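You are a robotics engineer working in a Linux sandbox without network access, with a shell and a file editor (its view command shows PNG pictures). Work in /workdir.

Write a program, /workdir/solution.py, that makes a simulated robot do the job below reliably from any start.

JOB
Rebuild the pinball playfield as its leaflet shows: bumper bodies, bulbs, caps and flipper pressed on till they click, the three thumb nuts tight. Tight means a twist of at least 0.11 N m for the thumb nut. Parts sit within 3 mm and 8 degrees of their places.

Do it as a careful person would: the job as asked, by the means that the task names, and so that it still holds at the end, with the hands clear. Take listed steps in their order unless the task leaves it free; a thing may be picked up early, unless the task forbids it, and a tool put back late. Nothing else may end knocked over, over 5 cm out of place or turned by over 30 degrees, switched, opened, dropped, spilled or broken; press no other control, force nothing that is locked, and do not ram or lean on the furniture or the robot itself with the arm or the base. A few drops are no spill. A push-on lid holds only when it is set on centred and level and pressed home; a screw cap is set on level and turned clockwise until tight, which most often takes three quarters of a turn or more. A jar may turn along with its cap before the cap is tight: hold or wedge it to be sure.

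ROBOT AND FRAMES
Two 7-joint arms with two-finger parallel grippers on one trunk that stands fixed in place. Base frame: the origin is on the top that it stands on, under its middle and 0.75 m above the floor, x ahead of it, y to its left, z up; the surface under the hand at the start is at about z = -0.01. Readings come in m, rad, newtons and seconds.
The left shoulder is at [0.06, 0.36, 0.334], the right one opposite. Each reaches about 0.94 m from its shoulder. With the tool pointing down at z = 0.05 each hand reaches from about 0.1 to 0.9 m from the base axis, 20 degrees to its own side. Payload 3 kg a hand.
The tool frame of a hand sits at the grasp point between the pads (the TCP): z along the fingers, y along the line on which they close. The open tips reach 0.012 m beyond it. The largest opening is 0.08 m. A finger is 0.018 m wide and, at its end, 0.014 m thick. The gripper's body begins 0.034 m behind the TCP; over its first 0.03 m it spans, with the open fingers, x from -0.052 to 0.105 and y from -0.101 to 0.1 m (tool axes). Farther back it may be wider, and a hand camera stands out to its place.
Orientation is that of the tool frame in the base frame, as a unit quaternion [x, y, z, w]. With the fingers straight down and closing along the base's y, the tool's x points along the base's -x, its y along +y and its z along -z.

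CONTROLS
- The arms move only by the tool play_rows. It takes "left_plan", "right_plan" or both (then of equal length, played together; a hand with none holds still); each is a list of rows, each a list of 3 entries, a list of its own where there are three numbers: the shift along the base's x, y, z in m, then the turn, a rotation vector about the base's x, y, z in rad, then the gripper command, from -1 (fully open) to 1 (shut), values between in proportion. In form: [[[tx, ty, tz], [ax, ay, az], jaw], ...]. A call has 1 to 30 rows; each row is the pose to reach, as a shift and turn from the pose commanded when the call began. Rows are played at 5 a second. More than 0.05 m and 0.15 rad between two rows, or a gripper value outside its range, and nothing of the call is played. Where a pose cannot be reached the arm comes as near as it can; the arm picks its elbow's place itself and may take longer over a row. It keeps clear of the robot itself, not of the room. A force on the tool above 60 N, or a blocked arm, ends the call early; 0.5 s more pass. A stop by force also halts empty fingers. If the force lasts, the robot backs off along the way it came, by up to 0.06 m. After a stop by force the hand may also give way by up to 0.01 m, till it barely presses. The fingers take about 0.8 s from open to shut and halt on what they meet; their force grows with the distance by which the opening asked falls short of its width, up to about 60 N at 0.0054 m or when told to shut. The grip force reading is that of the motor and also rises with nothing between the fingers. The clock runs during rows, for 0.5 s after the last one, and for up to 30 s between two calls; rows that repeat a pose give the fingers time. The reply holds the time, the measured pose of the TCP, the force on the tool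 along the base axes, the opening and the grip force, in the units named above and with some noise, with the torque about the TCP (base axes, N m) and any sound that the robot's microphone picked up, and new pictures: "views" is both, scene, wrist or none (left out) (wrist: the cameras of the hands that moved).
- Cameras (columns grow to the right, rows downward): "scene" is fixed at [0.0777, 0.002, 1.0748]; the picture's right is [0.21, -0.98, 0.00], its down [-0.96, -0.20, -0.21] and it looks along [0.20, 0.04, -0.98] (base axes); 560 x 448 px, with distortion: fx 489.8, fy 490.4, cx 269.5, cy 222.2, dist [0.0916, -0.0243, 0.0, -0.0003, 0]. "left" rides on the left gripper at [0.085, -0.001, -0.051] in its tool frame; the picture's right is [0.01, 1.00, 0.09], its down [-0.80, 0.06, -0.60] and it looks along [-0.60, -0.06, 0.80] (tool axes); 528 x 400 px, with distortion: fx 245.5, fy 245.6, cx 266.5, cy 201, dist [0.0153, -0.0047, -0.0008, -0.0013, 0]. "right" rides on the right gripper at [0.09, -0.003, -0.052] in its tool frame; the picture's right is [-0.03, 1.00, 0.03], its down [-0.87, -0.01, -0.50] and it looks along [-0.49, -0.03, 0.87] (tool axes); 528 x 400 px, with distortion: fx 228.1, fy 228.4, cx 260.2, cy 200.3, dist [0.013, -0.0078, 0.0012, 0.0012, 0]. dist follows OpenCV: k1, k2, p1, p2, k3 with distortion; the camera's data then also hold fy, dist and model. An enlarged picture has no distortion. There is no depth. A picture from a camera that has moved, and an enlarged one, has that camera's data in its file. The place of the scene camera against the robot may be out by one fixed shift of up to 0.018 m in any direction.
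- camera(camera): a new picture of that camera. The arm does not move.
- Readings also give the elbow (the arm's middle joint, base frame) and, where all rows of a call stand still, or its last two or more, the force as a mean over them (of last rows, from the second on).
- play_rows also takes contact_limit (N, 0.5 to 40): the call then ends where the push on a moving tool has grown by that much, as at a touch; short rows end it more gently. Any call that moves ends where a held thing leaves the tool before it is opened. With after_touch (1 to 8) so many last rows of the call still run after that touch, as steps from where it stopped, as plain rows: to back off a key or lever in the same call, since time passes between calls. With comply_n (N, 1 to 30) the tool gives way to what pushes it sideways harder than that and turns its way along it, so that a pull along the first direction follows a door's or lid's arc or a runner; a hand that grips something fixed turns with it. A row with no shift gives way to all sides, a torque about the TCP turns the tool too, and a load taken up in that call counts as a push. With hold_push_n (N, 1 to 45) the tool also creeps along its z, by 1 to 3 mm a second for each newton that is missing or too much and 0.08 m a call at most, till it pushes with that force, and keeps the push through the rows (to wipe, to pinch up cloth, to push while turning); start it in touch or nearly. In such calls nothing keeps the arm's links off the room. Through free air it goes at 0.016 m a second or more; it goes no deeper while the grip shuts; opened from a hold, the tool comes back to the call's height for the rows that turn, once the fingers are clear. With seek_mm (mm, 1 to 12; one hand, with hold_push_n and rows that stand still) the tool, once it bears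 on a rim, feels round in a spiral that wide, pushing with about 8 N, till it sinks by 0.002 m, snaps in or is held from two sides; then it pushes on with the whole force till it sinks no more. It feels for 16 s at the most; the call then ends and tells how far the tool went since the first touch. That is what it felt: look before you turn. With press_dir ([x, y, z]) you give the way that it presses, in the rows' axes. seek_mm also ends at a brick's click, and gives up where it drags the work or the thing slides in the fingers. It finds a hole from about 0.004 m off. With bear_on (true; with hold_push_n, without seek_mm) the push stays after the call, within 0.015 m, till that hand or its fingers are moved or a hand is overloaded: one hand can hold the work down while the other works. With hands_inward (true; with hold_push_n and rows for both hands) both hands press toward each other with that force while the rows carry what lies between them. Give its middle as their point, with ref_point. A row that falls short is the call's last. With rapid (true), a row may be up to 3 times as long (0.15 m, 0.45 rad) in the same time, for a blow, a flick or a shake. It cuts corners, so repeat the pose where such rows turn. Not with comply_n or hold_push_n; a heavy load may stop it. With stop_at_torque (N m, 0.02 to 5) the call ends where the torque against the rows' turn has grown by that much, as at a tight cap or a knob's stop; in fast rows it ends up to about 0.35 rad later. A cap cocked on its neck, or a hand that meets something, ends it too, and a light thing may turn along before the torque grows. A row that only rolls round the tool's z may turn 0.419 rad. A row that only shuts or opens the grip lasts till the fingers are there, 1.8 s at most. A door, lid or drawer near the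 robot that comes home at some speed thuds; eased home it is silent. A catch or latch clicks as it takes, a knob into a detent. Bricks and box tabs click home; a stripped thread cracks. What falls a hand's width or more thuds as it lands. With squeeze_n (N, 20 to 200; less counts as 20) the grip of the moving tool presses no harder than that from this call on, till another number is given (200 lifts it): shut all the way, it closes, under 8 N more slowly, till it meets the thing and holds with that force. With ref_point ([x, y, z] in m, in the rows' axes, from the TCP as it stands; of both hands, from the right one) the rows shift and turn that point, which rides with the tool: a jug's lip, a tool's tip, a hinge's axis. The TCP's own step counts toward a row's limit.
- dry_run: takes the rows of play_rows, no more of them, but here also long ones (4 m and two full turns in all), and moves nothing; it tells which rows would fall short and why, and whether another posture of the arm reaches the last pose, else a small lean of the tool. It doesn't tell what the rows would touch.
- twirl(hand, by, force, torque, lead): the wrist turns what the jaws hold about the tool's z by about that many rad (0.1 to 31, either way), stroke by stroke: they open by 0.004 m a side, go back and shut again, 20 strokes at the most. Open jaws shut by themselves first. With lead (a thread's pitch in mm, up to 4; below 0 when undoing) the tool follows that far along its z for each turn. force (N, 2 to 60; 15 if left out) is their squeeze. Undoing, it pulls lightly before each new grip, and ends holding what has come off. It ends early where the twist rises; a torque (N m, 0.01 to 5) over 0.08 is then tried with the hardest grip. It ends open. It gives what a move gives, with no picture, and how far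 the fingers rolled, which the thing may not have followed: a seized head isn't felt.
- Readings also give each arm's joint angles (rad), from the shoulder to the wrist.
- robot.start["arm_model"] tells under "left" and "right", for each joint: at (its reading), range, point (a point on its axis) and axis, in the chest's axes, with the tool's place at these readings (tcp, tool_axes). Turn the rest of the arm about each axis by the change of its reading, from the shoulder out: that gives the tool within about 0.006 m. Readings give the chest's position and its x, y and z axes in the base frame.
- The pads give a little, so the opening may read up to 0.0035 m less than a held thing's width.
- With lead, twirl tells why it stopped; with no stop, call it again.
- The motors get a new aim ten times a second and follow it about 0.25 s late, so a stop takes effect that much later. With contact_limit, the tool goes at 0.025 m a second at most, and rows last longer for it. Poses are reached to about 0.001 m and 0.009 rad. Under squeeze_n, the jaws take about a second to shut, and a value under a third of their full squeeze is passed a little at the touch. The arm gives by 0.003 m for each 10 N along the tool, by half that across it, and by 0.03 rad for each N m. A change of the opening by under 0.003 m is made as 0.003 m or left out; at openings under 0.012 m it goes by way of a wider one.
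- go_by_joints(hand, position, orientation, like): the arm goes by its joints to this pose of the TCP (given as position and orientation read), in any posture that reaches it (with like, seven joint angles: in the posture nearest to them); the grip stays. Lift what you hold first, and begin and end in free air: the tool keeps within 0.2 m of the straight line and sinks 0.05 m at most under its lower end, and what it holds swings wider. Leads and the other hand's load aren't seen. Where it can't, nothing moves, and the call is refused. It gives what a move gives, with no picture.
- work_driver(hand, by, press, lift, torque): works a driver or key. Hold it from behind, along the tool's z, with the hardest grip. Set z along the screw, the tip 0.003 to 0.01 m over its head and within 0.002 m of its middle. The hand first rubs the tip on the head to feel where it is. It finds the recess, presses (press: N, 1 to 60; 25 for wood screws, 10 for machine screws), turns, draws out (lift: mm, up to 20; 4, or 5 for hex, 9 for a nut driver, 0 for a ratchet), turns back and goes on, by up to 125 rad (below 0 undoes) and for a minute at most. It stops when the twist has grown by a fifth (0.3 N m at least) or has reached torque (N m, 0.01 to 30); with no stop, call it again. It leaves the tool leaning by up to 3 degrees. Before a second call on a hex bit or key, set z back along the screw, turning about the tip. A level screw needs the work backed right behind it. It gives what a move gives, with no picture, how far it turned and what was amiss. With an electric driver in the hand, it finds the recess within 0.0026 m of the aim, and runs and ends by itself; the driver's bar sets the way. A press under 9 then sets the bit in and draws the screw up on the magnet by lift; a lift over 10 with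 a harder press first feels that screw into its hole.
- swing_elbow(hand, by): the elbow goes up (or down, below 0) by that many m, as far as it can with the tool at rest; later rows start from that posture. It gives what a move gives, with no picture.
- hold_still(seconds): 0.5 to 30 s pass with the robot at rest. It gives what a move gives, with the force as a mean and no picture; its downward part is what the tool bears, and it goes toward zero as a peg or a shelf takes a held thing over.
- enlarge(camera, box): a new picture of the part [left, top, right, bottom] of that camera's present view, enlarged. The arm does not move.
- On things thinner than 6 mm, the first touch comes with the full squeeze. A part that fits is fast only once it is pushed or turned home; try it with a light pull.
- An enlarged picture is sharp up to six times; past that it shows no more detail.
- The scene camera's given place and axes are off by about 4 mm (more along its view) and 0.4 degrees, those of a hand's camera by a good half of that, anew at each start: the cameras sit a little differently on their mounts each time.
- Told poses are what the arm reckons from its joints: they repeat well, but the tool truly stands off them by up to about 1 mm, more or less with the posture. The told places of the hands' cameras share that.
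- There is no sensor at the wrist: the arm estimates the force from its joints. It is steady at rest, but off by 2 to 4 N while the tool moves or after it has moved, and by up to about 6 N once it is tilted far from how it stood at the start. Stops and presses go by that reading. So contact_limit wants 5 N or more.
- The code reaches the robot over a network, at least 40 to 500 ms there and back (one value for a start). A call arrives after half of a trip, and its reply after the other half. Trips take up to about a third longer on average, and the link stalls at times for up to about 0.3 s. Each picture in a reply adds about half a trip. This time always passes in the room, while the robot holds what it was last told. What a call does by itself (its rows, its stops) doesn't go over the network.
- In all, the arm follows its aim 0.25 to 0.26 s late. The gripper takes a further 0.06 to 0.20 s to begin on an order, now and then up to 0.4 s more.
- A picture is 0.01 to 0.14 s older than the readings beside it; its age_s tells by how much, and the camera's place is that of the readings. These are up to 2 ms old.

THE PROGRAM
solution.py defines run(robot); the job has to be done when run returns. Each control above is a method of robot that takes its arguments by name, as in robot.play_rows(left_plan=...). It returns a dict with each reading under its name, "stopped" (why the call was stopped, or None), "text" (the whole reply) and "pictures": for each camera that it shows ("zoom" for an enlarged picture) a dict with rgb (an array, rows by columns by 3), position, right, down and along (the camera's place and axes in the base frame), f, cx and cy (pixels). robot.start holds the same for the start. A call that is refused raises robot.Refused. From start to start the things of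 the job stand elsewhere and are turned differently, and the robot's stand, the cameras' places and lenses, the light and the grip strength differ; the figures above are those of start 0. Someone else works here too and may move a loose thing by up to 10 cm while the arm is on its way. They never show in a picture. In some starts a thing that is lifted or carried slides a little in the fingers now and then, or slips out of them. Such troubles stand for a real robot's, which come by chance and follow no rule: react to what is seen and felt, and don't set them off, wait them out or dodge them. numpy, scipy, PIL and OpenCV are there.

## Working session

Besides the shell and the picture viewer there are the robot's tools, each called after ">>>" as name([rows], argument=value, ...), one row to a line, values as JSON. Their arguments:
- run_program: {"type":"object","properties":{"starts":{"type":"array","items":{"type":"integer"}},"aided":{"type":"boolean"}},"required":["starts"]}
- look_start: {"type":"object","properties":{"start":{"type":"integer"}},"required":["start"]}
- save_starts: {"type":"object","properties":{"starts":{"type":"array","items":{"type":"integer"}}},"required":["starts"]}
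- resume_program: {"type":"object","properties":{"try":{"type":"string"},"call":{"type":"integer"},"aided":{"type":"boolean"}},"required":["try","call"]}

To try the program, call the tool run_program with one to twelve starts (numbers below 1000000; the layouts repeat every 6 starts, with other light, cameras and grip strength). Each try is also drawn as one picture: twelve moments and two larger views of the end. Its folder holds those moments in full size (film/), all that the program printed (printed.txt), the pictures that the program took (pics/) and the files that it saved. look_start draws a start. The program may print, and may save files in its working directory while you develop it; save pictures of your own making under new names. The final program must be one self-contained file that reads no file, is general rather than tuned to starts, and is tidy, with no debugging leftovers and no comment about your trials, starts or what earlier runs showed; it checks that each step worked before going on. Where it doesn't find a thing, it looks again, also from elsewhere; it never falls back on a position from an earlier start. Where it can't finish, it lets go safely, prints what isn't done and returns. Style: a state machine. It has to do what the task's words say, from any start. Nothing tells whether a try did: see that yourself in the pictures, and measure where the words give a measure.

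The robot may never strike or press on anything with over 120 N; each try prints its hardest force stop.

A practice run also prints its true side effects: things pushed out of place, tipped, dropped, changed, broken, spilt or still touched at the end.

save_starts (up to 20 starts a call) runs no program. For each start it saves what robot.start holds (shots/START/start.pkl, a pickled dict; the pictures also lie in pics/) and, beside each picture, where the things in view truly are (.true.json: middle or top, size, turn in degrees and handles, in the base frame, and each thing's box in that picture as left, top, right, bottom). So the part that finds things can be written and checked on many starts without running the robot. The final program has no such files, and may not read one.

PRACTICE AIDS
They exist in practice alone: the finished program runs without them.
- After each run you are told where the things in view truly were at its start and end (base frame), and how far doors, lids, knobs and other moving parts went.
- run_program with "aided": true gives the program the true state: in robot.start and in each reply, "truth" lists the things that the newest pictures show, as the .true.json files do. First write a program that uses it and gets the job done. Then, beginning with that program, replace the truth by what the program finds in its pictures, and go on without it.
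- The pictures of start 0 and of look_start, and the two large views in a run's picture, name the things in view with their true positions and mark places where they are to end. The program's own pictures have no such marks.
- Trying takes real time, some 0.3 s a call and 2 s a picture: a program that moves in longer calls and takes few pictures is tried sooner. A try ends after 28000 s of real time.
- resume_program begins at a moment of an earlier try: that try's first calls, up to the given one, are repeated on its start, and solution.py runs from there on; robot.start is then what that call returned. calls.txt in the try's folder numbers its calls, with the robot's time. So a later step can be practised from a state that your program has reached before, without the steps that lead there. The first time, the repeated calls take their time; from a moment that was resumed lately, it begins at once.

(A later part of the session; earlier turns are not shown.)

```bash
            guess = pose(*((scale - 1) * (board.pose[:3, 3] - eye))) @ board.pose
            fit = fit_shape(Shape(*playfield(), scale), [view], guess, (3, 3, 3, 0.5, 0.5, 0.5), 6, arm.fingers())
            options.append((fit.support - norm(fit.pose[:3, 3] - guess[:3, 3]) / 20, scale, fit))
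        _, scale, fit = max(options, key=lambda option: option[0])
        if fit.support < 0.6:
            raise Trouble("the playfield was not seen a second time")
        self.scene = Scene(pose(*fit.pose[:3, 3], yaw_of(fit.pose)), scale, self.arms)
        return self.find_leaflet

    def find_leaflet(self):
        scene = self.scene
        shape = Shape(LEAFLET, (), scene.scale)
        behind = scene.on_board((0, 200, -BOARD_HEIGHT))
        guesses = [behind @ pose(yaw=yaw) for yaw in range(-15, 16, 5)]
        for roll in (90, 60, 120):
            self.travel(self.arm.aimed(behind[:3, 3], 470, roll, -20))
            view = self.arm.look(behind[:3, 3], 1000)
            fit = self.best_fit(shape, view, guesses, 100, (30, 30, 1, 0.3, 0.3, 5))
            if fit.support > 0.4:
                scene.things.append(Thing("leaflet", shape, fit.pose))
                return self.calibrate
        raise Trouble("the leaflet, which the hands have to keep clear of, was not found")

    def calibrate(self):
        """Solve for both cameras' mounts and the playfield's pose and size, from views all round it."""
        scene, board = self.scene, self.scene.board
        corners = scene.scale * rect(200, 160, 0)
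        seen = []
        for arm in (self.arm, *(other for other in self.arms if other is not self.arm)):
            self.use(arm)
            for distance, roll, tilt in ((260, 130, -25), (200, 70, 0), (350, 10, 15), (250, -40, -25), (220, -110, 5)):
                tool = arm.aimed(board.pose[:3, 3], distance, roll, tilt)
                if arm.strain(tool) + scene.terrain().tightness(arm, pose(z=-15) @ tool, 80) > 8:
                    continue
                self.travel(tool)
                view = arm.look(board.pose[:3, 3], 125)
                fit = fit_shape(board.shape, [view], board.pose, (9, 9, 9, 2, 2, 2), 9, arm.fingers())
                fit = fit_shape(board.shape, [view], fit.pose, (9, 9, 9, 2, 2, 2), 2, arm.fingers())
                if fit.support > 0.6:
                    seen.append((arm, camera_pose(view.picture), apply(inv(view.camera) @ fit.pose, corners)))

        def unpack(x):
            mounts = {arm: twist(six * (1, 1, 1, 1e-3, 1e-3, 1e-3)) for arm, six in zip(self.arms, (x[5:11], x[11:]))}
            return pose(*x[:3]) @ board.pose @ pose(yaw=x[3]), 1 + x[4] / 100, mounts

        def misfit(x):
            frame, size, mounts = unpack(x)
            gaps = [apply(camera @ mounts[arm], size * local) - apply(frame, size * corners) for arm, camera, local in seen]
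            return np.r_[np.ravel(gaps), x[5:] / 10]

        if any(sum(arm is other for other, _, _ in seen) < 3 for arm in self.arms):
            raise Trouble("too few views of the playfield to calibrate the cameras")
        solution = least_squares(misfit, np.zeros(17), loss="soft_l1", f_scale=0.5)
        frame, size, mounts = unpack(solution.x)
        for arm in self.arms:
            arm.correction = mounts[arm]
        self.scene = Scene(frame, scene.scale * size, self.arms)
        self.scene.things += scene.named("leaflet")
        return self.find_tray

    def find_tray(self):
        scene = self.scene
        shape = Shape(TRAY, (), scene.scale)
        for again, zone in itertools.product((0, 1), NEAR_ZONES[::-1]):
            spot = scene.on_board((*zone, -BOARD_HEIGHT))
            if self.view_from_above(spot[:3, 3], 340, again):
                guesses = [spot @ pose(yaw=yaw) for yaw in range(0, 360, 5)]
                view = self.arm.look(spot[:3, 3], 170)
                fit = self.best_fit(shape, view, guesses, 90, (10, 10, 0.3, 0.1, 0.1, 5))
                if fit.support > 0.4:
                    scene.things.append(Thing("tray", shape, pose(*fit.pose[:2, 3], scene.table, yaw_of(fit.pose))))
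                    self.look_in_tray()
                    return self.survey
        raise Trouble("the tray was not found")

    def look_in_tray(self):
        scene = self.scene
        for name, colour in scene.missing():
            for slot in TRAY_SLOTS.get(name, ()):
                frame = scene.on_board(slot, scene.named("tray")[0].pose)
                if all(norm(thing.pose[:3, 3] - frame[:3, 3]) > 10 for thing in scene.named(name)):
                    turns = (0, 180) if KINDS[name].period == 360 else (0,)
                    self.identify({(name, colour): [frame @ pose(yaw=turn) for turn in turns]}, 5, (3, 3, 1, 1, 1, 1))

    def lying_poses(self, name, point):
        """The poses in which a part may lie with its middle over a point of its support."""
        shape, period = self.scene.shapes[name], KINDS[name].period
        rests = [pose()]
        if name == "shield":
            rests += [pose(z=10 * self.scene.scale), pose(z=5 * self.scene.scale)]
        yaws = (0,) if period == ROUND else range(0, period, 6)
        start = yaw_of(self.scene.board.pose)
        return [pose(*point, start + yaw) @ rest @ pose(*-shape.centre[:2]) for rest in rests for yaw in yaws]

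    def identify(self, guesses, reach, spread=None):
        """Look closely at a place, and note the sort of part, out of those guessed, that lies there."""
        scene = self.scene
        shapes = {sort: scene.shapes[sort[0]] for sort in guesses}
        sort = max(shapes, key=lambda s: shapes[s].radius)
        view = self.arm.look(apply(guesses[sort][0], shapes[sort].centre), 1.2 * shapes[sort].radius + reach + 4)
        fits = {}
        for sort, shape in shapes.items():
            loose = (5, 5, 6, 8, 8, 8) if sort[0] == "shield" else ON_TABLE
            fits[sort] = self.best_fit(shape, view, guesses[sort], reach, spread or loose)
        (name, colour), fit = max(fits.items(), key=lambda item: item[1].support)
        part = Thing(name, scene.shapes[name], fit.pose, colour, loose=True)
        if (fit.support > 0.55 and colour_share(view, part.shape, part.pose, colour) > 0.15
                and all(norm(part.centre - other.centre) > 8 for other in scene.named(name))):
            scene.things.append(part)

    def look_over(self, point):
        """Search the table round a point for the parts that are missing."""
        scene, arm = self.scene, self.arm
        view = arm.look(point, 160)
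        for colour in dict.fromkeys(colour for _, colour in scene.missing()):
            shape = next(scene.shapes[name] for name, other in scene.missing() if other == colour)
            looks = 0
            for pixel in colour_blobs(view, colour, min(shape.radius, 25) * view.pixels_per_mm(point)):
                sorts = [sort for sort in scene.missing() if sort[1] == colour]
                spot = view.on_level(pixel, scene.table + 0.7 * shape.top)
                if (sorts and looks < 6 and norm(spot - point) < 230
                        and not hidden(spot[None], view.eye, arm.fingers() + scene.blockers())[0]):
                    looks += 1
                    ground = (*spot[:2], scene.table)
                    self.identify({sort: self.lying_poses(sort[0], ground) for sort in sorts}, 8 + 0.4 * shape.radius)

    def search(self, zones, wanted, again=0):
        spots = [self.scene.on_board((*zone, -BOARD_HEIGHT))[:3, 3] for zone in zones]
        while spots and wanted():
            spots.sort(key=lambda spot: -norm(spot[:2] - self.arm.tool[:2, 3]))
            spot = spots.pop()
            if self.view_from_above(spot, 330, again):
                self.look_over(spot)

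    def survey(self):
        self.search(NEAR_ZONES, self.scene.missing)
        return self.choose

    def find_part(self):
        def wanted():
            return not self.scene.spares(self.step)

        for again in (0, 1):
            if wanted() and self.step.name in TRAY_SLOTS:
                if self.view_from_above(self.scene.named("tray")[0].centre, 300, again):
                    self.look_in_tray()
            self.search(NEAR_ZONES, wanted, again)
            self.search(FAR_ZONES, wanted, again)
        if wanted():
            print(f"no {self.step.colour} {self.step.name} was found")
            return self.finish
        return self.choose

    # Taking a part

    def choose(self):
        if not self.steps:
            return self.finish
        if not self.scene.spares(self.step):
            return self.find_part
        planner = Planner(self.scene, self.step, self.arm)
        for plan in itertools.islice(planner.plans(), 60):
            self.use(plan.arm)
            if planner.in_reach(plan):
                self.plan = plan
                return self.approach
        raise Trouble(f"no hand can take the {self.step.name}")

    def approach(self):
        """Come down over the part, looking at it twice on the way: it may have been moved."""
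        scene, arm, plan, part = self.scene, self.arm, self.plan, self.plan.part
        spread = (3, 3, 4, 4, 4, 5) if part.name == "shield" else (3, 3, 1, 0.7, 0.7, 0.01 if self.unturned else 5)
        arm.set_opening(plan.opening)
        self.travel(scene.above(part.pose @ plan.hold))
        views = []
        for last in (False, True):
            views.append(arm.look(part.centre, 1.2 * part.shape.radius + 8))
            fit = self.best_fit(part.shape, views[-1], [part.pose], 5, spread, part)
            if fit.support < 0.45:
                return self.look_again
            if norm(fit.pose[:3, 3] - part.pose[:3, 3]) > 4:
                part.pose = fit.pose
                raise Trouble(f"the {part.name} is not where it was")
            if last:
                fit = fit_shape(part.shape, views, fit.pose, spread, 1.5, arm.fingers() + scene.blockers(part))
            part.pose = fit.pose
            tool = part.pose @ plan.hold
            over = apply(part.pose, part.shape.corners)[:, 2].max() - (tool[2, 3] - TIP) + (3 if last else 10)
            if not arm.move(pose(z=over) @ tool, 15.0):
                raise Trouble(f"the hand met something over the {part.name}")
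        return self.grip

    @property
    def unturned(self):
        return self.kind.period == ROUND or self.step.name == "ring"

    def look_again(self):
        part = self.plan.part
        self.scene.things.remove(part)
        spot = np.r_[part.centre[:2], self.scene.table]
        if self.view_from_above(spot, 330):
            self.look_over(spot)
        raise Trouble(f"the {part.name} had left its place")

    def grip(self):
        arm, plan, part = self.arm, self.plan, self.plan.part
        tool = part.pose @ plan.hold
        if not arm.move(tool, 5.0, contact_limit=9) and arm.tool[2, 3] > tool[2, 3] + 2:
            raise Trouble(f"the fingers met something beside the {part.name}")
        arm.set_opening(0)
        arm.stay(2, squeeze_n=200)
        self.in_hand = inv(arm.tool) @ part.pose
        self.in_hand[1, 3] = inv(plan.hold)[1, 3]
        self.check_grip()
        arm.rise(8 - min(0.0, part.shape.corners[:, 2].min()), 8.0)
        self.check_grip()
        return self.carry

    def check_grip(self):
        if self.in_hand is not None and self.arm.width < min(self.plan.width - 5, 0.6 * self.plan.width):
            self.in_hand = None
            self.scene.things.remove(self.plan.part)
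            raise Slipped(f"the {self.step.name} is not between the fingers")

    def carry(self):
        self.travel(self.scene.above(self.plan.goal @ self.plan.hold, self.plan.load))
        self.see_held_part()
        return self.align if self.plan.mounts else self.set_down

    def see_held_part(self):
        """Measure how the part sits between the fingers."""
        arm, part = self.arm, self.plan.part
        view = arm.look(apply(arm.tool @ self.in_hand, part.shape.centre), 1.15 * part.shape.radius + 7)
        view = View(view.picture, inv(arm.tool) @ view.camera)
        fingers = [(shape, inv(arm.tool) @ frame) for shape, frame in arm.fingers() + self.scene.blockers(part)]
        spread = (1.5, 0.5, 0.5, 1, 3, 0.01 if self.kind.period == ROUND else 3)
        starts = [self.in_hand] + [pose(x) @ self.in_hand for x in (-2, 2)]
        fit = max((fit_shape(part.shape, [view], start, spread, 1.2, fingers, self.in_hand) for start in starts),
                  key=lambda f: f.support)
        if fit.support > 0.4:
            self.in_hand = fit.pose
        part.pose = arm.tool @ self.in_hand

    def set_down(self):
        arm, tool = self.arm, self.plan.goal @ inv(self.in_hand)
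        arm.move(pose(z=15) @ tool, 15.0)
        arm.move(pose(z=-3) @ tool, 2.0, contact_limit=6)
        self.check_grip()
        self.let_go()
        self.plan.part.pose = self.plan.goal
        return self.choose

    def let_go(self):
        arm = self.arm
        self.ease_off()
        arm.set_opening(max(self.plan.width + 5, 14))
        arm.stay(2)
        self.in_hand = None
        arm.rise(25, 12.0)

    def ease_off(self):
        """Take back a push, so that the hand doesn't spring forward when it opens."""
        for _ in range(3):
            if self.arm.force[2] > 5:
                self.arm.rise(0.3 * (self.arm.force[2] - 1), 5.0)

    # Mounting it

    def gap(self):
        """How far the held part is above its seat."""
        return (self.arm.tool @ self.in_hand)[2, 3] - self.goal[2, 3]

    def see_seat(self):
        """Measure where the seat is from here: this cancels the errors of the arm and the camera."""
        scene, arm = self.scene, self.arm
        view = arm.look(scene.on_board((*self.step.seat[:2], 0))[:3, 3], 95)
        blockers = arm.fingers() + scene.blockers(scene.board)
        fit = fit_shape(scene.board.shape, [view], scene.board.pose, (1, 1, 1, 0.15, 0.15, 0.3), 2, blockers)
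        if fit.support < 0.45:
            raise Trouble("the playfield is not where it was")
        self.goal = fit.pose @ inv(scene.board.pose) @ self.plan.goal

    def lower_to(self, height, stride, **options):
        done = self.arm.move(pose(z=height) @ self.goal @ inv(self.in_hand), stride, **options)
        self.check_grip()
        return done

    def align(self):
        entry = self.kind.entry * self.scene.scale
        self.goal = self.plan.goal
        if not (self.lower_to(entry + 20, 15.0) and self.lower_to(entry + 8, 4.0, contact_limit=8)):
            raise Trouble("the hand met something over the seat")
        self.see_held_part()
        self.see_seat()
        for height in (4, 2):
            self.lower_to(entry + height, 2.0)
        return self.start_thread if self.step.name == "nut" else self.insert

    def insert(self):
        arm = self.arm
        arm.clicks = 0
        self.lower_to(-2, 3.0, contact_limit=8)
        arm.stay(8, hold_push_n=12)
        for _ in range(2):
            if self.gap() > (4 if self.kind.clicks else 2) and not arm.clicks:
                arm.stay(8, hold_push_n=20, seek_mm=3)
        self.check_grip()
        if self.gap() > (4 if self.kind.clicks else 2) and not arm.clicks:
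            raise Trouble(f"the {self.step.name} stopped {self.gap():.0f} mm above its seat")
        return self.press if self.kind.clicks else self.release

    def press(self):
        for force in (30, 45):
            if not self.arm.clicks:
                self.arm.stay(8, hold_push_n=force)
        if not self.arm.clicks:
            raise Trouble(f"the {self.step.name} did not click")
        return self.release

    def start_thread(self):
        self.lower_to(0, 1.5, contact_limit=6)
        self.arm.stay(4, hold_push_n=5)
        return self.tighten

    def tighten(self):
        arm = self.arm
        self.in_hand = None
        for _ in range(4):
            arm.call("twirl", hand=arm.name, by=24, force=20, torque=0.16, lead=1.0)
            if "twist" in str(arm.stopped):
                arm.set_opening(arm.width)
                arm.rise(25, 12.0)
                return self.verify
        raise Trouble("the nut did not come tight")

    def release(self):
        self.let_go()
        return self.verify

    def verify(self):
        part = self.plan.part
        view = self.arm.look(apply(self.goal, part.shape.centre), 1.2 * part.shape.radius + 8)
        fit = self.best_fit(part.shape, view, [self.goal], 3, (0.5, 0.5, 3, 2, 2, 0.01 if self.unturned else 3), part)
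        part.pose, part.loose = self.plan.goal, False
        self.steps.pop(0)
        self.tries = 0
        return self.choose

    # Trouble and the end

    def recover(self):
        if self.scene is None or not self.scene.named("tray"):
            self.scene = None
            return self.find_playfield
        self.ease_off()
        if self.in_hand is not None:
            self.arm.rise(self.kind.entry * self.scene.scale + 10, 6.0)
            return self.carry
        self.arm.move(self.scene.above(self.arm.tool), 20.0)
        return self.choose

    def finish(self):
        if self.in_hand is not None:
            self.let_go()
        self.park()
        return self.report

    def report(self):
        for step in self.steps:
            print(f"not done: {step}")


def run(robot):
    Job(robot).run()
E
cat > src/z_debug.py <<'E'


# ======================= development wrapper (not in the final file) =======================
import pickle, time, traceback, base64, zlib
np.set_printoptions(precision=2, suppress=True, linewidth=200)
_LOG, _FITS, _STATE = [], [], dict(n=0, t=0.0, state="", step="")
_print = print
def _log(*a): _LOG.append(" ".join(str(x) for x in a))
def print(*a): _print(f"[{_STATE['n']}]", *a); _log("!!", *a)
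def _six(T): return np.r_[T[:3, 3], Rotation.from_matrix(T[:3, :3]).as_euler("ZYX", degrees=True)]
class _Robot:
    def __init__(s, r): s.r, s.start, s.Refused = r, r.start, r.Refused
    def __getattr__(s, name):
        def f(**k):
            _STATE["n"] += 1
            try: r = getattr(s.r, name)(**k)
            except s.Refused as e:
                _log(f" {_STATE['n']} {name} REFUSED {e}"); raise
            r.pop("truth", None)
            if name == "enlarge":
                r["pictures"]["zoom"]["n"] = _STATE["n"]; _log(f" {_STATE['n']} enlarge")
            elif name == "dry_run":
                _log(f" {_STATE['n']} dry", r["text"][:200].replace("\n", " "))
            elif "left_position" in r:
                h = k.get("hand") or ("left" if "left_plan" in k else "right"); rows = k.get(h + "_plan")
                _STATE["t"] = r["t"]
                _log(f" {_STATE['n']} t{r['t']} {name[:5]} {h[0]}", (len(rows), (np.array(rows[-1][0]) * 1000).round(1).tolist()) if rows else "",
                     {a: b for a, b in k.items() if not a.endswith("_plan") and a not in ("hand", "position", "orientation", "like")} or "",
                     "P", (np.array(r[h + "_position"]) * 1000).round(1).tolist(), "F", r[h + "_force"], "w", round(r[h + "_grip_width"] * 1000, 1),
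                     {a: str(b)[:230] for a, b in r.items() if b and not a.startswith(("left_", "right_", "chest")) and a not in ("text", "t", "pictures", "stopped")} or "",
                     ("STOP " + r["stopped"].replace("the force on the tool changed by as much as was asked; the commanded pose now lies on the row's line, as far along as the tool got", "contact")[:260]) if r["stopped"] else "")
            return r
        return f
_fit_shape = fit_shape
_NAMES = {}
def fit_shape(shape, views, start, spread, reach=1.5, blockers=(), prior=None):
    f = _fit_shape(shape, views, start, spread, reach, blockers, prior)
    job = _STATE["job"]
    def nm(sh):
        if sh is FINGER: return "finger"
        for k, v in (job.scene.shapes.items() if job.scene else ()):
            if v is sh: return k
        return {1: "leaflet", 6: "tray"}.get(len(sh.solids), "playfield")
    rec = dict(name=nm(shape), state=_STATE["state"], step=_STATE["step"], views=[(v.picture["n"], v.camera) for v in views], start=start, prior=prior, pose=f.pose,
               support=f.support, spread=spread, reach=reach, blockers=[(nm(s), T) for s, T in blockers], radius=shape.radius, scale=job.scene.scale if job.scene else 1, tool=job.arm.tool)
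    last = _FITS[-1] if _FITS else None
    if last and last["name"] == rec["name"] and [n for n, _ in last["views"]] == [n for n, _ in rec["views"]] and _LOG[-1].startswith("    fit"):
        if rec["support"] <= last["support"]: return f
        _FITS.pop(); _LOG.pop()
    _FITS.append(rec)
    ref = start if prior is None else prior
    _log(f"    fit#{len(_FITS) - 1} {rec['name']} {f.support:.2f}", _six(f.pose), "d", np.r_[apply(f.pose, shape.centre) - apply(ref, shape.centre), np.degrees(turn_between(ref, f.pose))])
    return f
_SNAPS = {}
def _snap(job):
    sc = job.scene
    return dict(corr=[a.correction for a in job.arms], mount=[a.mount for a in job.arms], jaw=[a.jaw for a in job.arms], arm=job.arm.name, scale=sc.scale, board=sc.board.pose,
                things=[(t.name, t.pose, t.colour, t.loose) for t in sc.things[1:]], left=len(job.steps), start=_STATE["start"])
def _wrap_state(name):
    g = getattr(Job, name)
    def w(self):
        _STATE["state"] = name; _STATE["step"] = str(self.step) if self.steps else ""
        if name == "choose": _SNAPS[_STATE["n"]] = _snap(self)
        _log(f"== {name} {_STATE['step']} (after call {_STATE['n']})"); t = time.process_time()
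        out = g(self)
        if name == "calibrate": _log("   scale", self.scene.scale, _six(self.scene.board.pose), *[_six(a.correction) for a in self.arms])
        if name == "survey": _log("   missing", self.scene.missing())
        if name == "choose" and self.plan: _log("   plan", round(self.plan.cost, 1), self.plan.arm.name, "mounts" if self.plan.mounts else "SETDOWN", _six(self.plan.part.pose @ self.plan.hold @ DOWN), _six(self.plan.goal @ self.plan.hold @ DOWN), "cpu %.1f" % (time.process_time() - t))
        if name in ("align", "insert", "press", "start_thread") and self.in_hand is not None: _log("   off", _six(inv(self.goal) @ self.arm.tool @ self.in_hand))
        if name == "verify" and _FITS: _log("   seated", _six(inv(self.goal) @ _FITS[-1]["pose"]))
        return out
    w.__name__ = name
    setattr(Job, name, w)
import inspect as _i, re as _re
for _n in _STATES: _wrap_state(_n)
def run(robot):
    r = _Robot(robot)
    try:
        if _RESUME:
            s = pickle.loads(zlib.decompress(base64.b64decode(_RESUME)))
            st = dict(s["start"]); st.update({k: v for k, v in robot.start.items() if k != "pictures"})
            st["pictures"] = {h: dict(p, rgb=np.zeros((400, 528, 3), np.uint8)) for h, p in s["start"]["pictures"].items()}
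            if "left_position" not in robot.start: st.update({k: v for k, v in r.hold_still(seconds=0.5).items() if k != "pictures"})
            r.start = st
        _STATE["start"] = {k: v for k, v in r.start.items() if k not in ("pictures", "truth", "text")}
        _STATE["start"]["pictures"] = {h: {k: v for k, v in p.items() if k != "rgb"} for h, p in r.start["pictures"].items()}
        job = _STATE["job"] = Job(r)
        if _RESUME:
            for a, c, m, j in zip(job.arms, s["corr"], s["mount"], s["jaw"]): a.correction, a.mount, a.jaw = c, m, j
            job.arm = getattr(job, s["arm"]); sc = job.scene = Scene(s["board"], s["scale"], job.arms)
            sh = dict(sc.shapes, leaflet=Shape(LEAFLET, (), sc.scale), tray=Shape(TRAY, (), sc.scale))
            sc.things += [Thing(n, sh[n], T, c, l) for n, T, c, l in s["things"]]
            job.steps = job.steps[len(job.steps) - s["left"]:]
            job.find_playfield = lambda: job.choose
        _HOOK(job)
        job.run()
    except BaseException:
        print(traceback.format_exc()[-1500:])
    finally:
        open("log.txt", "w").write("\n".join(_LOG)); pickle.dump(dict(fits=_FITS, snaps=_SNAPS), open("dbg.pkl", "wb"))
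        _print("calls", _STATE["n"], "t", _STATE["t"], "cpu", round(time.process_time()))
E
cat > tools/build.py <<'E'
#!/usr/bin/env python3
"""build.py [final] [hook=file] [resume=run:call]"""
import sys,glob,re,pickle,zlib,base64
a=dict(x.split('=') if '=' in x else (x,1) for x in sys.argv[1:])
src=''.join(open(f).read() for f in sorted(glob.glob('/workdir/src/[0a-y]_*.py')))
if 'final' not in a:
    job=src[src.index('class Job'):]
    defs=set(re.findall(r'    def (\w+)\(self\):',job))-set(re.findall(r'@property\n    def (\w+)',job))
    states=sorted(d for d in defs if re.search(r'self\.%s\b(?!\()'%d,job))
    res=''
    if 'resume' in a:
        run,n=a['resume'].split(':'); res=base64.b64encode(zlib.compress(pickle.dumps(pickle.load(open(glob.glob(f'/workdir/runs/{run}*/dbg.pkl')[0],'rb'))['snaps'][int(n)]))).decode()
    src+=f'\n_STATES={states}\n_RESUME="{res}"\n'+(open(a['hook']).read() if 'hook' in a else 'def _HOOK(job): pass\n')+open('/workdir/src/z_debug.py').read()
open('/workdir/solution.py','w').write(src); print(len(src.split('\n')),'lines')
E
cat > /tmp/h_survey.py <<'E'
def _HOOK(job):
    def stop():
        job.use(job.right); lf=job.scene.named('leaflet')[0]
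        job.travel(job.arm.aimed(lf.centre,400,90,-35)); job.arm.look(lf.centre+(0,100,0),100); job.arm.look(lf.centre+(0,-100,0),100); job.arm.look(lf.centre,170)
        return None
    job.choose=stop
E
python3 tools/build.py hook=/tmp/h_survey.py; python3 --version; python3 - <<'E'
import sys; sys.path.insert(0,'tools')
from dev import *
class R:
    start=pickle.load(open('shots/0/start.pkl','rb'))
j=Job(R); sc=Scene(pose(395.4,45,28.5,-93.18),.95,j.arms)
sc.things+=[Thing('leaflet',Shape(LEAFLET,(),.95),sc.on_board((-28,209,-40))),Thing('tray',Shape(TRAY,(),.95),sc.on_board((268,68.5,-40)))]
t=time.time(); T=sc.terrain(); print(time.time()-t)
for a in j.arms:
    print(a.to_polar(a.tool), six(a.from_polar(a.to_polar(a.tool))@DOWN), six(a.from_polar((420, 25 * a.side, 360, 20 * a.side, 0, 0, 0))@DOWN))
    for d,r,ti in ((400,75,5),(340,75,-20),(260, 130, -25), (200, 70, 0), (350, 10, 15), (250, -40, -25), (220, -110, 5)):
        tool=a.aimed(sc.board.pose[:3,3],d,r,ti); print(a.name,six(tool@DOWN),round(a.strain(tool),1),T.tightness(a,pose(z=-15)@tool,80),len(sc.route(a,tool)))
print(six(j.right.aimed(sc.on_board((0,200,-40))[:3,3],470,90,-20)@DOWN))
for nm,col,P,k in (('skirt','yellow',pose(188,357,-9.5,-70),0),('post','green',pose(250,150,-9.5,-93.18),12)):
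    sc.things.append(Thing(nm,sc.shapes[nm],P,col,True)); t=time.time()
    for p in itertools.islice(Planner(sc,LEAFLET_STEPS[k],j.left).plans(),4): print(round(p.cost,1),p.arm.name,p.mounts,six(P@p.hold@DOWN),six(p.goal@p.hold@DOWN),round(time.time()-t,1))
E
```

```text
1499 lines
Python 3.13.15
0.04690074920654297
[423.49  -1.84 267.    46.84   0.     0.     0.  ] [483.1 346.4 267.    0.   -0.    0. ] [440.48 537.51 360.     0.    -0.     0.  ]
left [375.94  81.98 353.44 -11.35   5.    -0.  ] 0.2 0.0 11
left [286.83 107.81 266.41 -17.24 -20.     0.  ] inf 0.0 13
left [311.04  18.85 199.    31.4  -25.    -0.  ] 0.7 0.0 14
left [414.84  57.28 163.2  -15.46  -0.    -0.  ] 0.2 0.0 11
left [430.79  16.53 303.46 -77.8   15.     0.  ] 0.0 0.0 14
left [ 450.88  104.34  192.02 -118.19  -25.      0.  ] 0.1 0.0 20
left [368.33  35.69 180.55 158.57   5.     0.  ] 0.3 0.0 48
[579.21  31.99 363.3  -76.99   0.     0.     0.  ] [551.2 -53.1 363.3   0.   -0.    0. ] [ 440.62 -537.49  360.      0.     -0.      0.  ]
right [418.05  68.63 364.84  20.12   5.     0.  ] 0.2 0.0 8
right [315.45  20.03 295.47  25.96 -20.     0.  ] 0.2 0.0 9
right [350.49  80.74 224.25 -28.39 -25.    -0.  ] 0.7 0.0 10
right [433.14  70.93 171.36  24.11  -0.     0.  ] 0.2 0.0 9
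right [379.86 130.19 304.68  91.8   15.     0.  ] 0.0 0.0 16
right [420.26   0.14 216.38 129.99 -25.     0.  ] 0.1 0.0 21
right [ 350.83   12.37  186.69 -153.02    5.      0.  ] 0.3 0.0 56
[430.95  45.13 366.41   2.18 -20.     0.  ]
7.2 right False [189.05 356.12  10.55 140.   -20.     0.  ] [221.86  25.41  10.55  26.82 -20.     0.  ] 1.1
7.5 right False [189.24 356.42  10.55 155.   -20.     0.  ] [218.06 -88.22  10.55 161.82 -20.    -0.  ] 1.1
8.7 right False [189.35 356.76  10.55 170.   -20.     0.  ] [221.86  25.41  10.55  26.82 -20.     0.  ] 1.1
8.9 right False [ 189.36  357.12   10.55 -175.    -20.      0.  ] [218.06 -88.22  10.55 161.82 -20.     0.  ] 1.1
1.8 right True [250.   150.    14.85 116.82  -0.     0.  ] [401.14 -57.13  52.85  86.82  -0.     0.  ] 0.3
1.8 right True [250.   150.    14.85  86.82  -0.     0.  ] [401.14 -57.13  52.85  56.82  -0.    -0.  ] 0.3
1.9 right True [250.   150.    14.85  56.82  -0.     0.  ] [401.14 -57.13  52.85  26.82  -0.     0.  ] 0.3
2.0 right True [250.   150.    14.85  26.82  -0.     0.  ] [401.14 -57.13  52.85  11.82  -0.     0.  ] 0.3
```

```bash
cd /workdir && ls && wc -l src/*.py && cat src/0_head.py src/a_geom.py src/b_kit.py
```

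```text
pics
runs
shots
solution.py
src
start0
tools
    7 src/0_head.py
  153 src/a_geom.py
  141 src/b_kit.py
  173 src/c_vision.py
  180 src/d_arm.py
  110 src/e_scene.py
  132 src/f_plan.py
  492 src/g_job.py
  101 src/z_debug.py
 1489 total
"""Rebuild the pinball playfield in the order of its leaflet.

The hand cameras find the playfield, are calibrated on its print, and then find the parts by fitting their
shapes to the edges in the pictures. A state machine takes each part through plan, approach, grip, carry,
align, insert, press or tighten, release and verify. Lengths are in millimetres and angles in degrees,
unless a name or comment says otherwise.
"""
import itertools
from dataclasses import dataclass, field

import cv2
import numpy as np
from scipy.optimize import least_squares
from scipy.spatial import ConvexHull
from scipy.spatial.transform import Rotation

inv = np.linalg.inv
norm = np.linalg.norm


# ---------------------------------------------------------------------------
# Poses: 4 x 4 matrices, in millimetres and degrees
# ---------------------------------------------------------------------------

def pose(x=0.0, y=0.0, z=0.0, yaw=0.0, pitch=0.0, roll=0.0):
    """A shift, then turns about z, the new y and the new x."""
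    out = np.eye(4)
    out[:3, :3] = Rotation.from_euler("ZYX", [yaw, pitch, roll], degrees=True).as_matrix()
    out[:3, 3] = x, y, z
    return out


def twist(six, about=(0.0, 0.0, 0.0)):
    """The motion by a shift and a rotation vector (rad) round a point."""
    out = np.eye(4)
    out[:3, :3] = Rotation.from_rotvec(six[3:]).as_matrix()
    out[:3, 3] = np.add(six[:3], about) - out[:3, :3] @ about
    return out


def apply(frame, points):
    return np.asarray(points, float) @ frame[:3, :3].T + frame[:3, 3]


def turn_between(a, b):
    """The rotation vector (rad) that turns pose a into pose b."""
    return Rotation.from_matrix(b[:3, :3] @ a[:3, :3].T).as_rotvec()


def yaw_of(frame):
    return np.degrees(np.arctan2(frame[1, 0], frame[0, 0]))


def lean_of(frame):
    """The angle between a pose's z and the vertical."""
    return np.degrees(np.arccos(np.clip(frame[2, 2], -1, 1)))


def wrap(angle, period=360.0):
    return (angle + period / 2) % period - period / 2


def unit(vectors):
    return vectors / np.maximum(norm(vectors, axis=-1, keepdims=True), 1e-9)


# ---------------------------------------------------------------------------
# Shapes
# ---------------------------------------------------------------------------

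def polygon(corners, z):
    return np.array([(x, y, z) for x, y in corners], float)


def circle(r, z, x=0.0, y=0.0, sides=36):
    a = np.arange(sides) * 2 * np.pi / sides
    return polygon(zip(x + r * np.cos(a), y + r * np.sin(a)), z)


def rect(w, d, z, x=0.0, y=0.0):
    return polygon([(x + i * w / 2, y + j * d / 2) for i, j in ((-1, -1), (1, -1), (1, 1), (-1, 1))], z)


def lathe(*profile, at=(0.0, 0.0)):
    """A solid is a stack of rings; this one is turned from (radius, height) pairs."""
    return [circle(r, z, *at) for r, z in profile]


def block(w, d, bottom, top, at=(0.0, 0.0)):
    return [rect(w, d, bottom, *at), rect(w, d, top, *at)]


def mark(line, normal=(0, 0, 1), closed=True):
    """A line printed on a face."""
    return (np.vstack([line, line[:1]]) if closed else line), normal


class Shape:
    """Solids and printed marks, sampled into the edges that a camera can see."""

    def __init__(self, solids, marks=(), scale=1.0):
        self.solids = [np.array(s) * scale for s in solids]
        self.corners = np.vstack([s.reshape(-1, 3) for s in self.solids])
        low, high = self.corners.min(0), self.corners.max(0)
        self.centre, self.radius, self.top = (low + high) / 2, (high - low).max() / 2, high[2]
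        self.hulls = [np.unique(ConvexHull(s.reshape(-1, 3)).equations.round(3), axis=0) for s in self.solids]
        edges, triangles = [], []
        for rings in self.solids:
            ends = np.repeat(rings[[0, -1]].mean(1, keepdims=True), rings.shape[1], 1)
            a = np.concatenate([ends[:1], rings, ends[1:]])
            b = np.roll(a, -1, 1)
            n = unit(np.cross(b[1:] - a[:-1], a[1:] - b[:-1]))
            edges += [np.stack([a[1:-1], b[1:-1], n[:-1], n[1:]], 2),
                      np.stack([a[1:-2], a[2:-1], n[1:-1], np.roll(n[1:-1], 1, 1)], 2)]
            triangles += [np.stack([a[1:-1], b[1:-1], b[2:]], 2), np.stack([a[:-2], b[1:-1], a[1:-1]], 2)]
        self.triangles = np.vstack([t.reshape(-1, 3, 3) for t in triangles])
        edges = [e.reshape(-1, 4, 3) for e in edges]
        sharp = [(e[:, 2] * e[:, 3]).sum(1) < 0.85 for e in edges]
        for line, normal in marks:
            n = np.tile(normal, (len(line) - 1, 1))
            edges.append(np.stack([line[:-1] * scale, line[1:] * scale, n, n], 1))
            sharp.append(np.ones(len(n), bool))
        a, b, left, right = np.vstack(edges).transpose(1, 0, 2)
        lengths = norm(b - a, axis=1)
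        ends = np.cumsum(lengths)
        along = np.arange(0, ends[-1], self.radius ** 0.5 / 3.5)[1:]
        i = np.searchsorted(ends, along)
        self.points = b[i] + (a - b)[i] * ((ends[i] - along) / lengths[i])[:, None]
        self.tangents, self.sides, self.sharp = unit(b - a)[i], (left[i], right[i]), np.concatenate(sharp)[i]

    def visible(self, frame, eye, blockers=()):
        """Which edge points show from the eye; blockers are (shape, pose) pairs."""
        local = apply(inv(frame), eye)
        sight = unit(local - self.points)
        left, right = ((n * sight).sum(1) for n in self.sides)
        i = np.flatnonzero((left * right < 0) | (self.sharp & (np.maximum(left, right) > 0.1)))
        a, b, c = (self.triangles - local).transpose(1, 0, 2)
        volume = (a * np.cross(b, c)).sum(1)
        front = volume < -1e-3
        rays = self.points[i] + 0.05 * (self.sides[0][i] + self.sides[1][i]) - local
        u, v, w = (rays @ (np.cross(p, q)[front] / volume[front, None]).T for p, q in ((b, c), (c, a), (a, b)))
        i = i[~((u >= 0) & (v >= 0) & (w >= 0) & (u + v + w > 1 + 0.5 / norm(local))).any(1)]
        return i[~hidden(apply(frame, self.points[i]), eye, blockers)]


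def hidden(points, eye, blockers):
    """Which of the points lie behind one of the blockers, as seen from the eye."""
    out = np.zeros(len(points), bool)
    for shape, frame in blockers:
        local = apply(inv(frame), eye)
        rays = apply(inv(frame), points) - local
        near = np.flatnonzero(norm(np.cross(unit(rays), shape.centre - local), axis=1) < 1.8 * shape.radius)
        for planes in shape.hulls if len(near) else ():
            rate = rays[near] @ planes[:, :3].T + 1e-9
            cut = (0.4 - planes[:, :3] @ local - planes[:, 3]) / rate
            enter, leave = np.where(rate < 0, cut, 0).max(1), np.where(rate > 0, cut, 1).min(1)
            out[near] |= np.maximum(enter, 0) < np.minimum(leave, 1)
    return out


# ---------------------------------------------------------------------------
# The kit at its nominal size; the true size is measured at each start.
# Playfield frame: from the middle of its top, x to the right, y toward the bumpers.
# ---------------------------------------------------------------------------

BOARD_HEIGHT = 40
BUMPERS = {"red": (-75, 42), "blue": (17, 52)}
STUDS = ((107, 12), (107, -52), (70, -72))
SLOT, SHAFT, FLIPPER_YAW = (95, 70), (26, -56), 200


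def bat(grow, z, at=(0, 0)):
    """The flipper's outline round its pivot."""
    a = np.arccos(5.5 / 46)
    ends = ((46, 5.5 + grow, np.linspace(-a, a, 9)), (0, 11 + grow, np.linspace(a, 2 * np.pi - a, 15)))
    line = polygon([(x + r * np.cos(t), r * np.sin(t)) for x, r, arc in ends for t in arc], z)
    return apply(pose(*at, yaw=FLIPPER_YAW), line)


def wave(level, height, length, crest, spans):
    lines = [np.arange(*span, 2.0) for span in spans]
    return [mark(np.c_[x, level + height * np.cos(2 * np.pi * (x - crest) / length), 0 * x], closed=False)
            for x in lines]


def playfield():
    solids = [block(270, 200, -12, 0), block(8.1, 8.1, 0, 11.8, SHAFT) + [rect(5.7, 5.7, 13, *SHAFT)]]
    lines = [rect(36.4, 18.5, 0, *SLOT), rect(16.8, 6.55, 0, *SLOT), bat(2.25, 0, SHAFT), bat(4, 0, SHAFT)]
    for x, y in BUMPERS.values():
        solids += [block(16.9, 12.3, 0, 11.3, (x, y)), lathe((6, 11.3), (6, 47), (5, 48), at=(x, y))]
        lines += [circle(r, 0, x + 0.1, y - 0.15, 72) for r in (41.2, 37.9, 26.15)]
        lines += [circle(3, 0, x - 21.5, y), circle(3, 0, x + 21.5, y), circle(3.2, 48, x, y)]
    for at in STUDS:
        solids.append(lathe((2.3, 0), (2.3, 26), (2.7, 27.5), (2.7, 35), (1.9, 36), at=at))
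        lines.append(circle(9.15, 0, *at))
    lines += [circle(r, 0, x, -52) for x in (-111.85, -83.9, -55.95) for r in (11.5, 10.15)]
    waves = (wave(0.05, 5.95, 89.92, 22.5, [(-134, -84), (-60, 99)])
             + wave(-31.93, 4.98, 67.46, 23.62, [(-50, 134)])
             + wave(-71.79, 3.97, 53.98, -51.24, [(-134, -30), (20, 60), (80, 134)]))
    return solids, [mark(line) for line in lines] + waves


TRAY = [block(170, 60, 0, 56, (0, 75)), block(170, 32, 0, 18), block(170, 40, 0, 6, (0, 30)),
        block(60, 8, 0, 10, (-30, -66)), block(60, 8, 0, 10, (-30, -116)), block(8, 100, 0, 4, (-22, -64))]
TRAY_SLOTS = {"ring": ((-45, 75, 59), (45, 75, 59)), "bulb": ((-70, 0, 18.5), (-25, 0, 18.5)),
              "target": ((45, 0, 18.5),)}
LEAFLET = [[rect(444, 3, z, 0, 0.5 * z) for z in np.linspace(0, 272, 69)]]


@dataclass
class Grip:
    at: tuple           # the point between the finger tips
    width: float
    across: tuple       # the directions along which the fingers may close


@dataclass
class Kind:
    solids: list
    grips: list
    period: int         # the turn after which the part fits its seat again
    entry: float        # how far above its seat the part first meets what guides it
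    clicks: bool = False
    marks: list = field(default_factory=list)


ROUND = 15
ANY_WAY = tuple(range(0, 180, ROUND))
UNDER, FRONT = (0, 0, -1), (0, -1, 0)
SHIELD = ((-28, -53), (-2.7, -53), (29, -34), (29, 53), (10, 53), (-28, -20.1))
SHIELD_AT = (88, -30)
BOLT = ((15.9, 33.1), (-7.5, -6.3), (0.8, -4), (-2.4, -31), (12.3, 4.5), (4.1, 2.2))

KINDS = {
    "skirt": Kind(
        [lathe((28.85, 0), (28.85, 4)), lathe((14.8, 4), (14.8, 14))],
        [Grip((0, 0, 6), 30, ANY_WAY)], 180, 48,
        marks=[mark(rect(17.9, 13.5, 14)), mark(rect(17.9, 13.5, 0), UNDER)]
        + [mark(circle(3.3, z, x), (0, 0, up)) for x in (-21.5, 21.5) for z, up in ((4, 1), (0, -1))]),
    "ring": Kind(
        [lathe((16.5, 0), (26.4, 0), (27.9, 1.5), (27.9, 7.6), (26.6, 9), (16.5, 4.2), (16.5, 0.1))]
        + [lathe((1, -51.6), (2.3, -49.3), (2.3, 0), at=(x, 0)) for x in (-21.5, 21.5)],
        [Grip((0, 0, 0.5), 56, ANY_WAY)], 180, 31),
    "body": Kind(
        [lathe((14.65, 0), (14.65, 21.7)),
         lathe((14.65, 21.7), (23.4, 27.4), (23.4, 36), (22.4, 37), (20.9, 37), (20.9, 29.4), (6.26, 27.4))],
        [Grip((0, 0, 26.5), 47, ANY_WAY)], ROUND, 34, clicks=True,
        marks=[mark(circle(6.26, 27.4)), mark(circle(6.3, 0), UNDER)]),
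    "bulb": Kind(
        [lathe((2.9, -7), (2.9, 0)), lathe((5.9, 0), (5.9, 11.6), (4.5, 15.1), (2.8, 16.9), (0.5, 18))],
        [Grip((0, 0, 7), 12, ANY_WAY)], ROUND, 7, clicks=True),
    "cap": Kind(
        [lathe((21, 20), (25, 0), (27.9, 0), (27.9, 17.9), (25.4, 23))],
        [Grip((0, 0, 7), 56, ANY_WAY)], ROUND, 6, clicks=True,
        marks=[mark(circle(22.15, 23)), mark(circle(6, 23))]),
    "target": Kind(
        [block(28, 9.7, 0, 31.5), block(16.6, 6.1, -11.3, 0)],
        [Grip((0, 0, 23), 10, (90,)), Grip((0, 0, 23), 28, (0,))], 360, 11.5,
        marks=[mark(apply(pose(0, -4.85, 15.3, roll=90), circle(r, 0)), FRONT) for r in (12.07, 8.54, 4.6)]),
    "flipper": Kind(
        [[bat(grow, z) for grow, z in ((0, 0), (0, 11), (0.5, 11.1), (0.5, 17), (0, 17.1), (0, 21), (-1, 22))]],
        [Grip((-19, -6.9, 8), 63.5, (20,)), Grip((-2, -0.7, 8), 23, (110,))], 360, 13, clicks=True,
        marks=[mark(rect(8.6, 8.6, 0), UNDER)]),
    "post": Kind(
        [lathe((7.9, 0), (5.8, 15), (8.1, 15.5), (8.1, 18.5), (6.5, 19), (7.9, 26))],
        [Grip((0, 0, 13), 16, ANY_WAY)], ROUND, 36,
        marks=[mark(circle(2.8, 26)), mark(circle(3.5, 0), UNDER)]),
    "shield": Kind(
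        [[polygon(SHIELD, 0), polygon(SHIELD, 4)]],
        [Grip((0.5, -27, 0.6), 57, (0,)), Grip((3.7, -20.8, 0.6), 57, (152.5,))], 360, 10,
        marks=[mark(polygon(BOLT, 4))] + [mark(circle(3.16, z, *np.subtract(at, SHIELD_AT)), (0, 0, up))
                                          for at in STUDS for z, up in ((4, 1), (0, -1))]),
    "nut": Kind(
        [lathe((7.3, 0), (8.7, 1.4), (8.7, 11), (6.85, 13))],
        [Grip((0, 0, 3), 18, ANY_WAY)], ROUND, 7,
        marks=[mark(circle(2.65, 13)), mark(circle(2.65, 0), UNDER)]),
}


@dataclass
class Step:
    name: str
    colour: str
    seat: tuple         # where the part belongs on the playfield

    def __str__(self):
        return f"{self.colour} {self.name} at {self.seat[:2]}"


LEAFLET_STEPS = (
    [Step("skirt", "yellow", (*at, 0)) for at in BUMPERS.values()]
    + [Step("ring", "chrome", (*at, 25)) for at in BUMPERS.values()]
    + [Step("body", colour, (*at, 14)) for colour, at in BUMPERS.items()]
    + [Step("bulb", "white", (*at, 48)) for at in BUMPERS.values()]
    + [Step("cap", colour, (*at, 48)) for colour, at in BUMPERS.items()]
    + [Step("target", "purple", (*SLOT, 0)), Step("flipper", "white", (*SHAFT, 1))]
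    + [Step("post", "green", (*at, 0)) for at in STUDS]
    + [Step("shield", "orange", (*SHIELD_AT, 26))]
    + [Step("nut", "brass", (*at, 30)) for at in STUDS])
```

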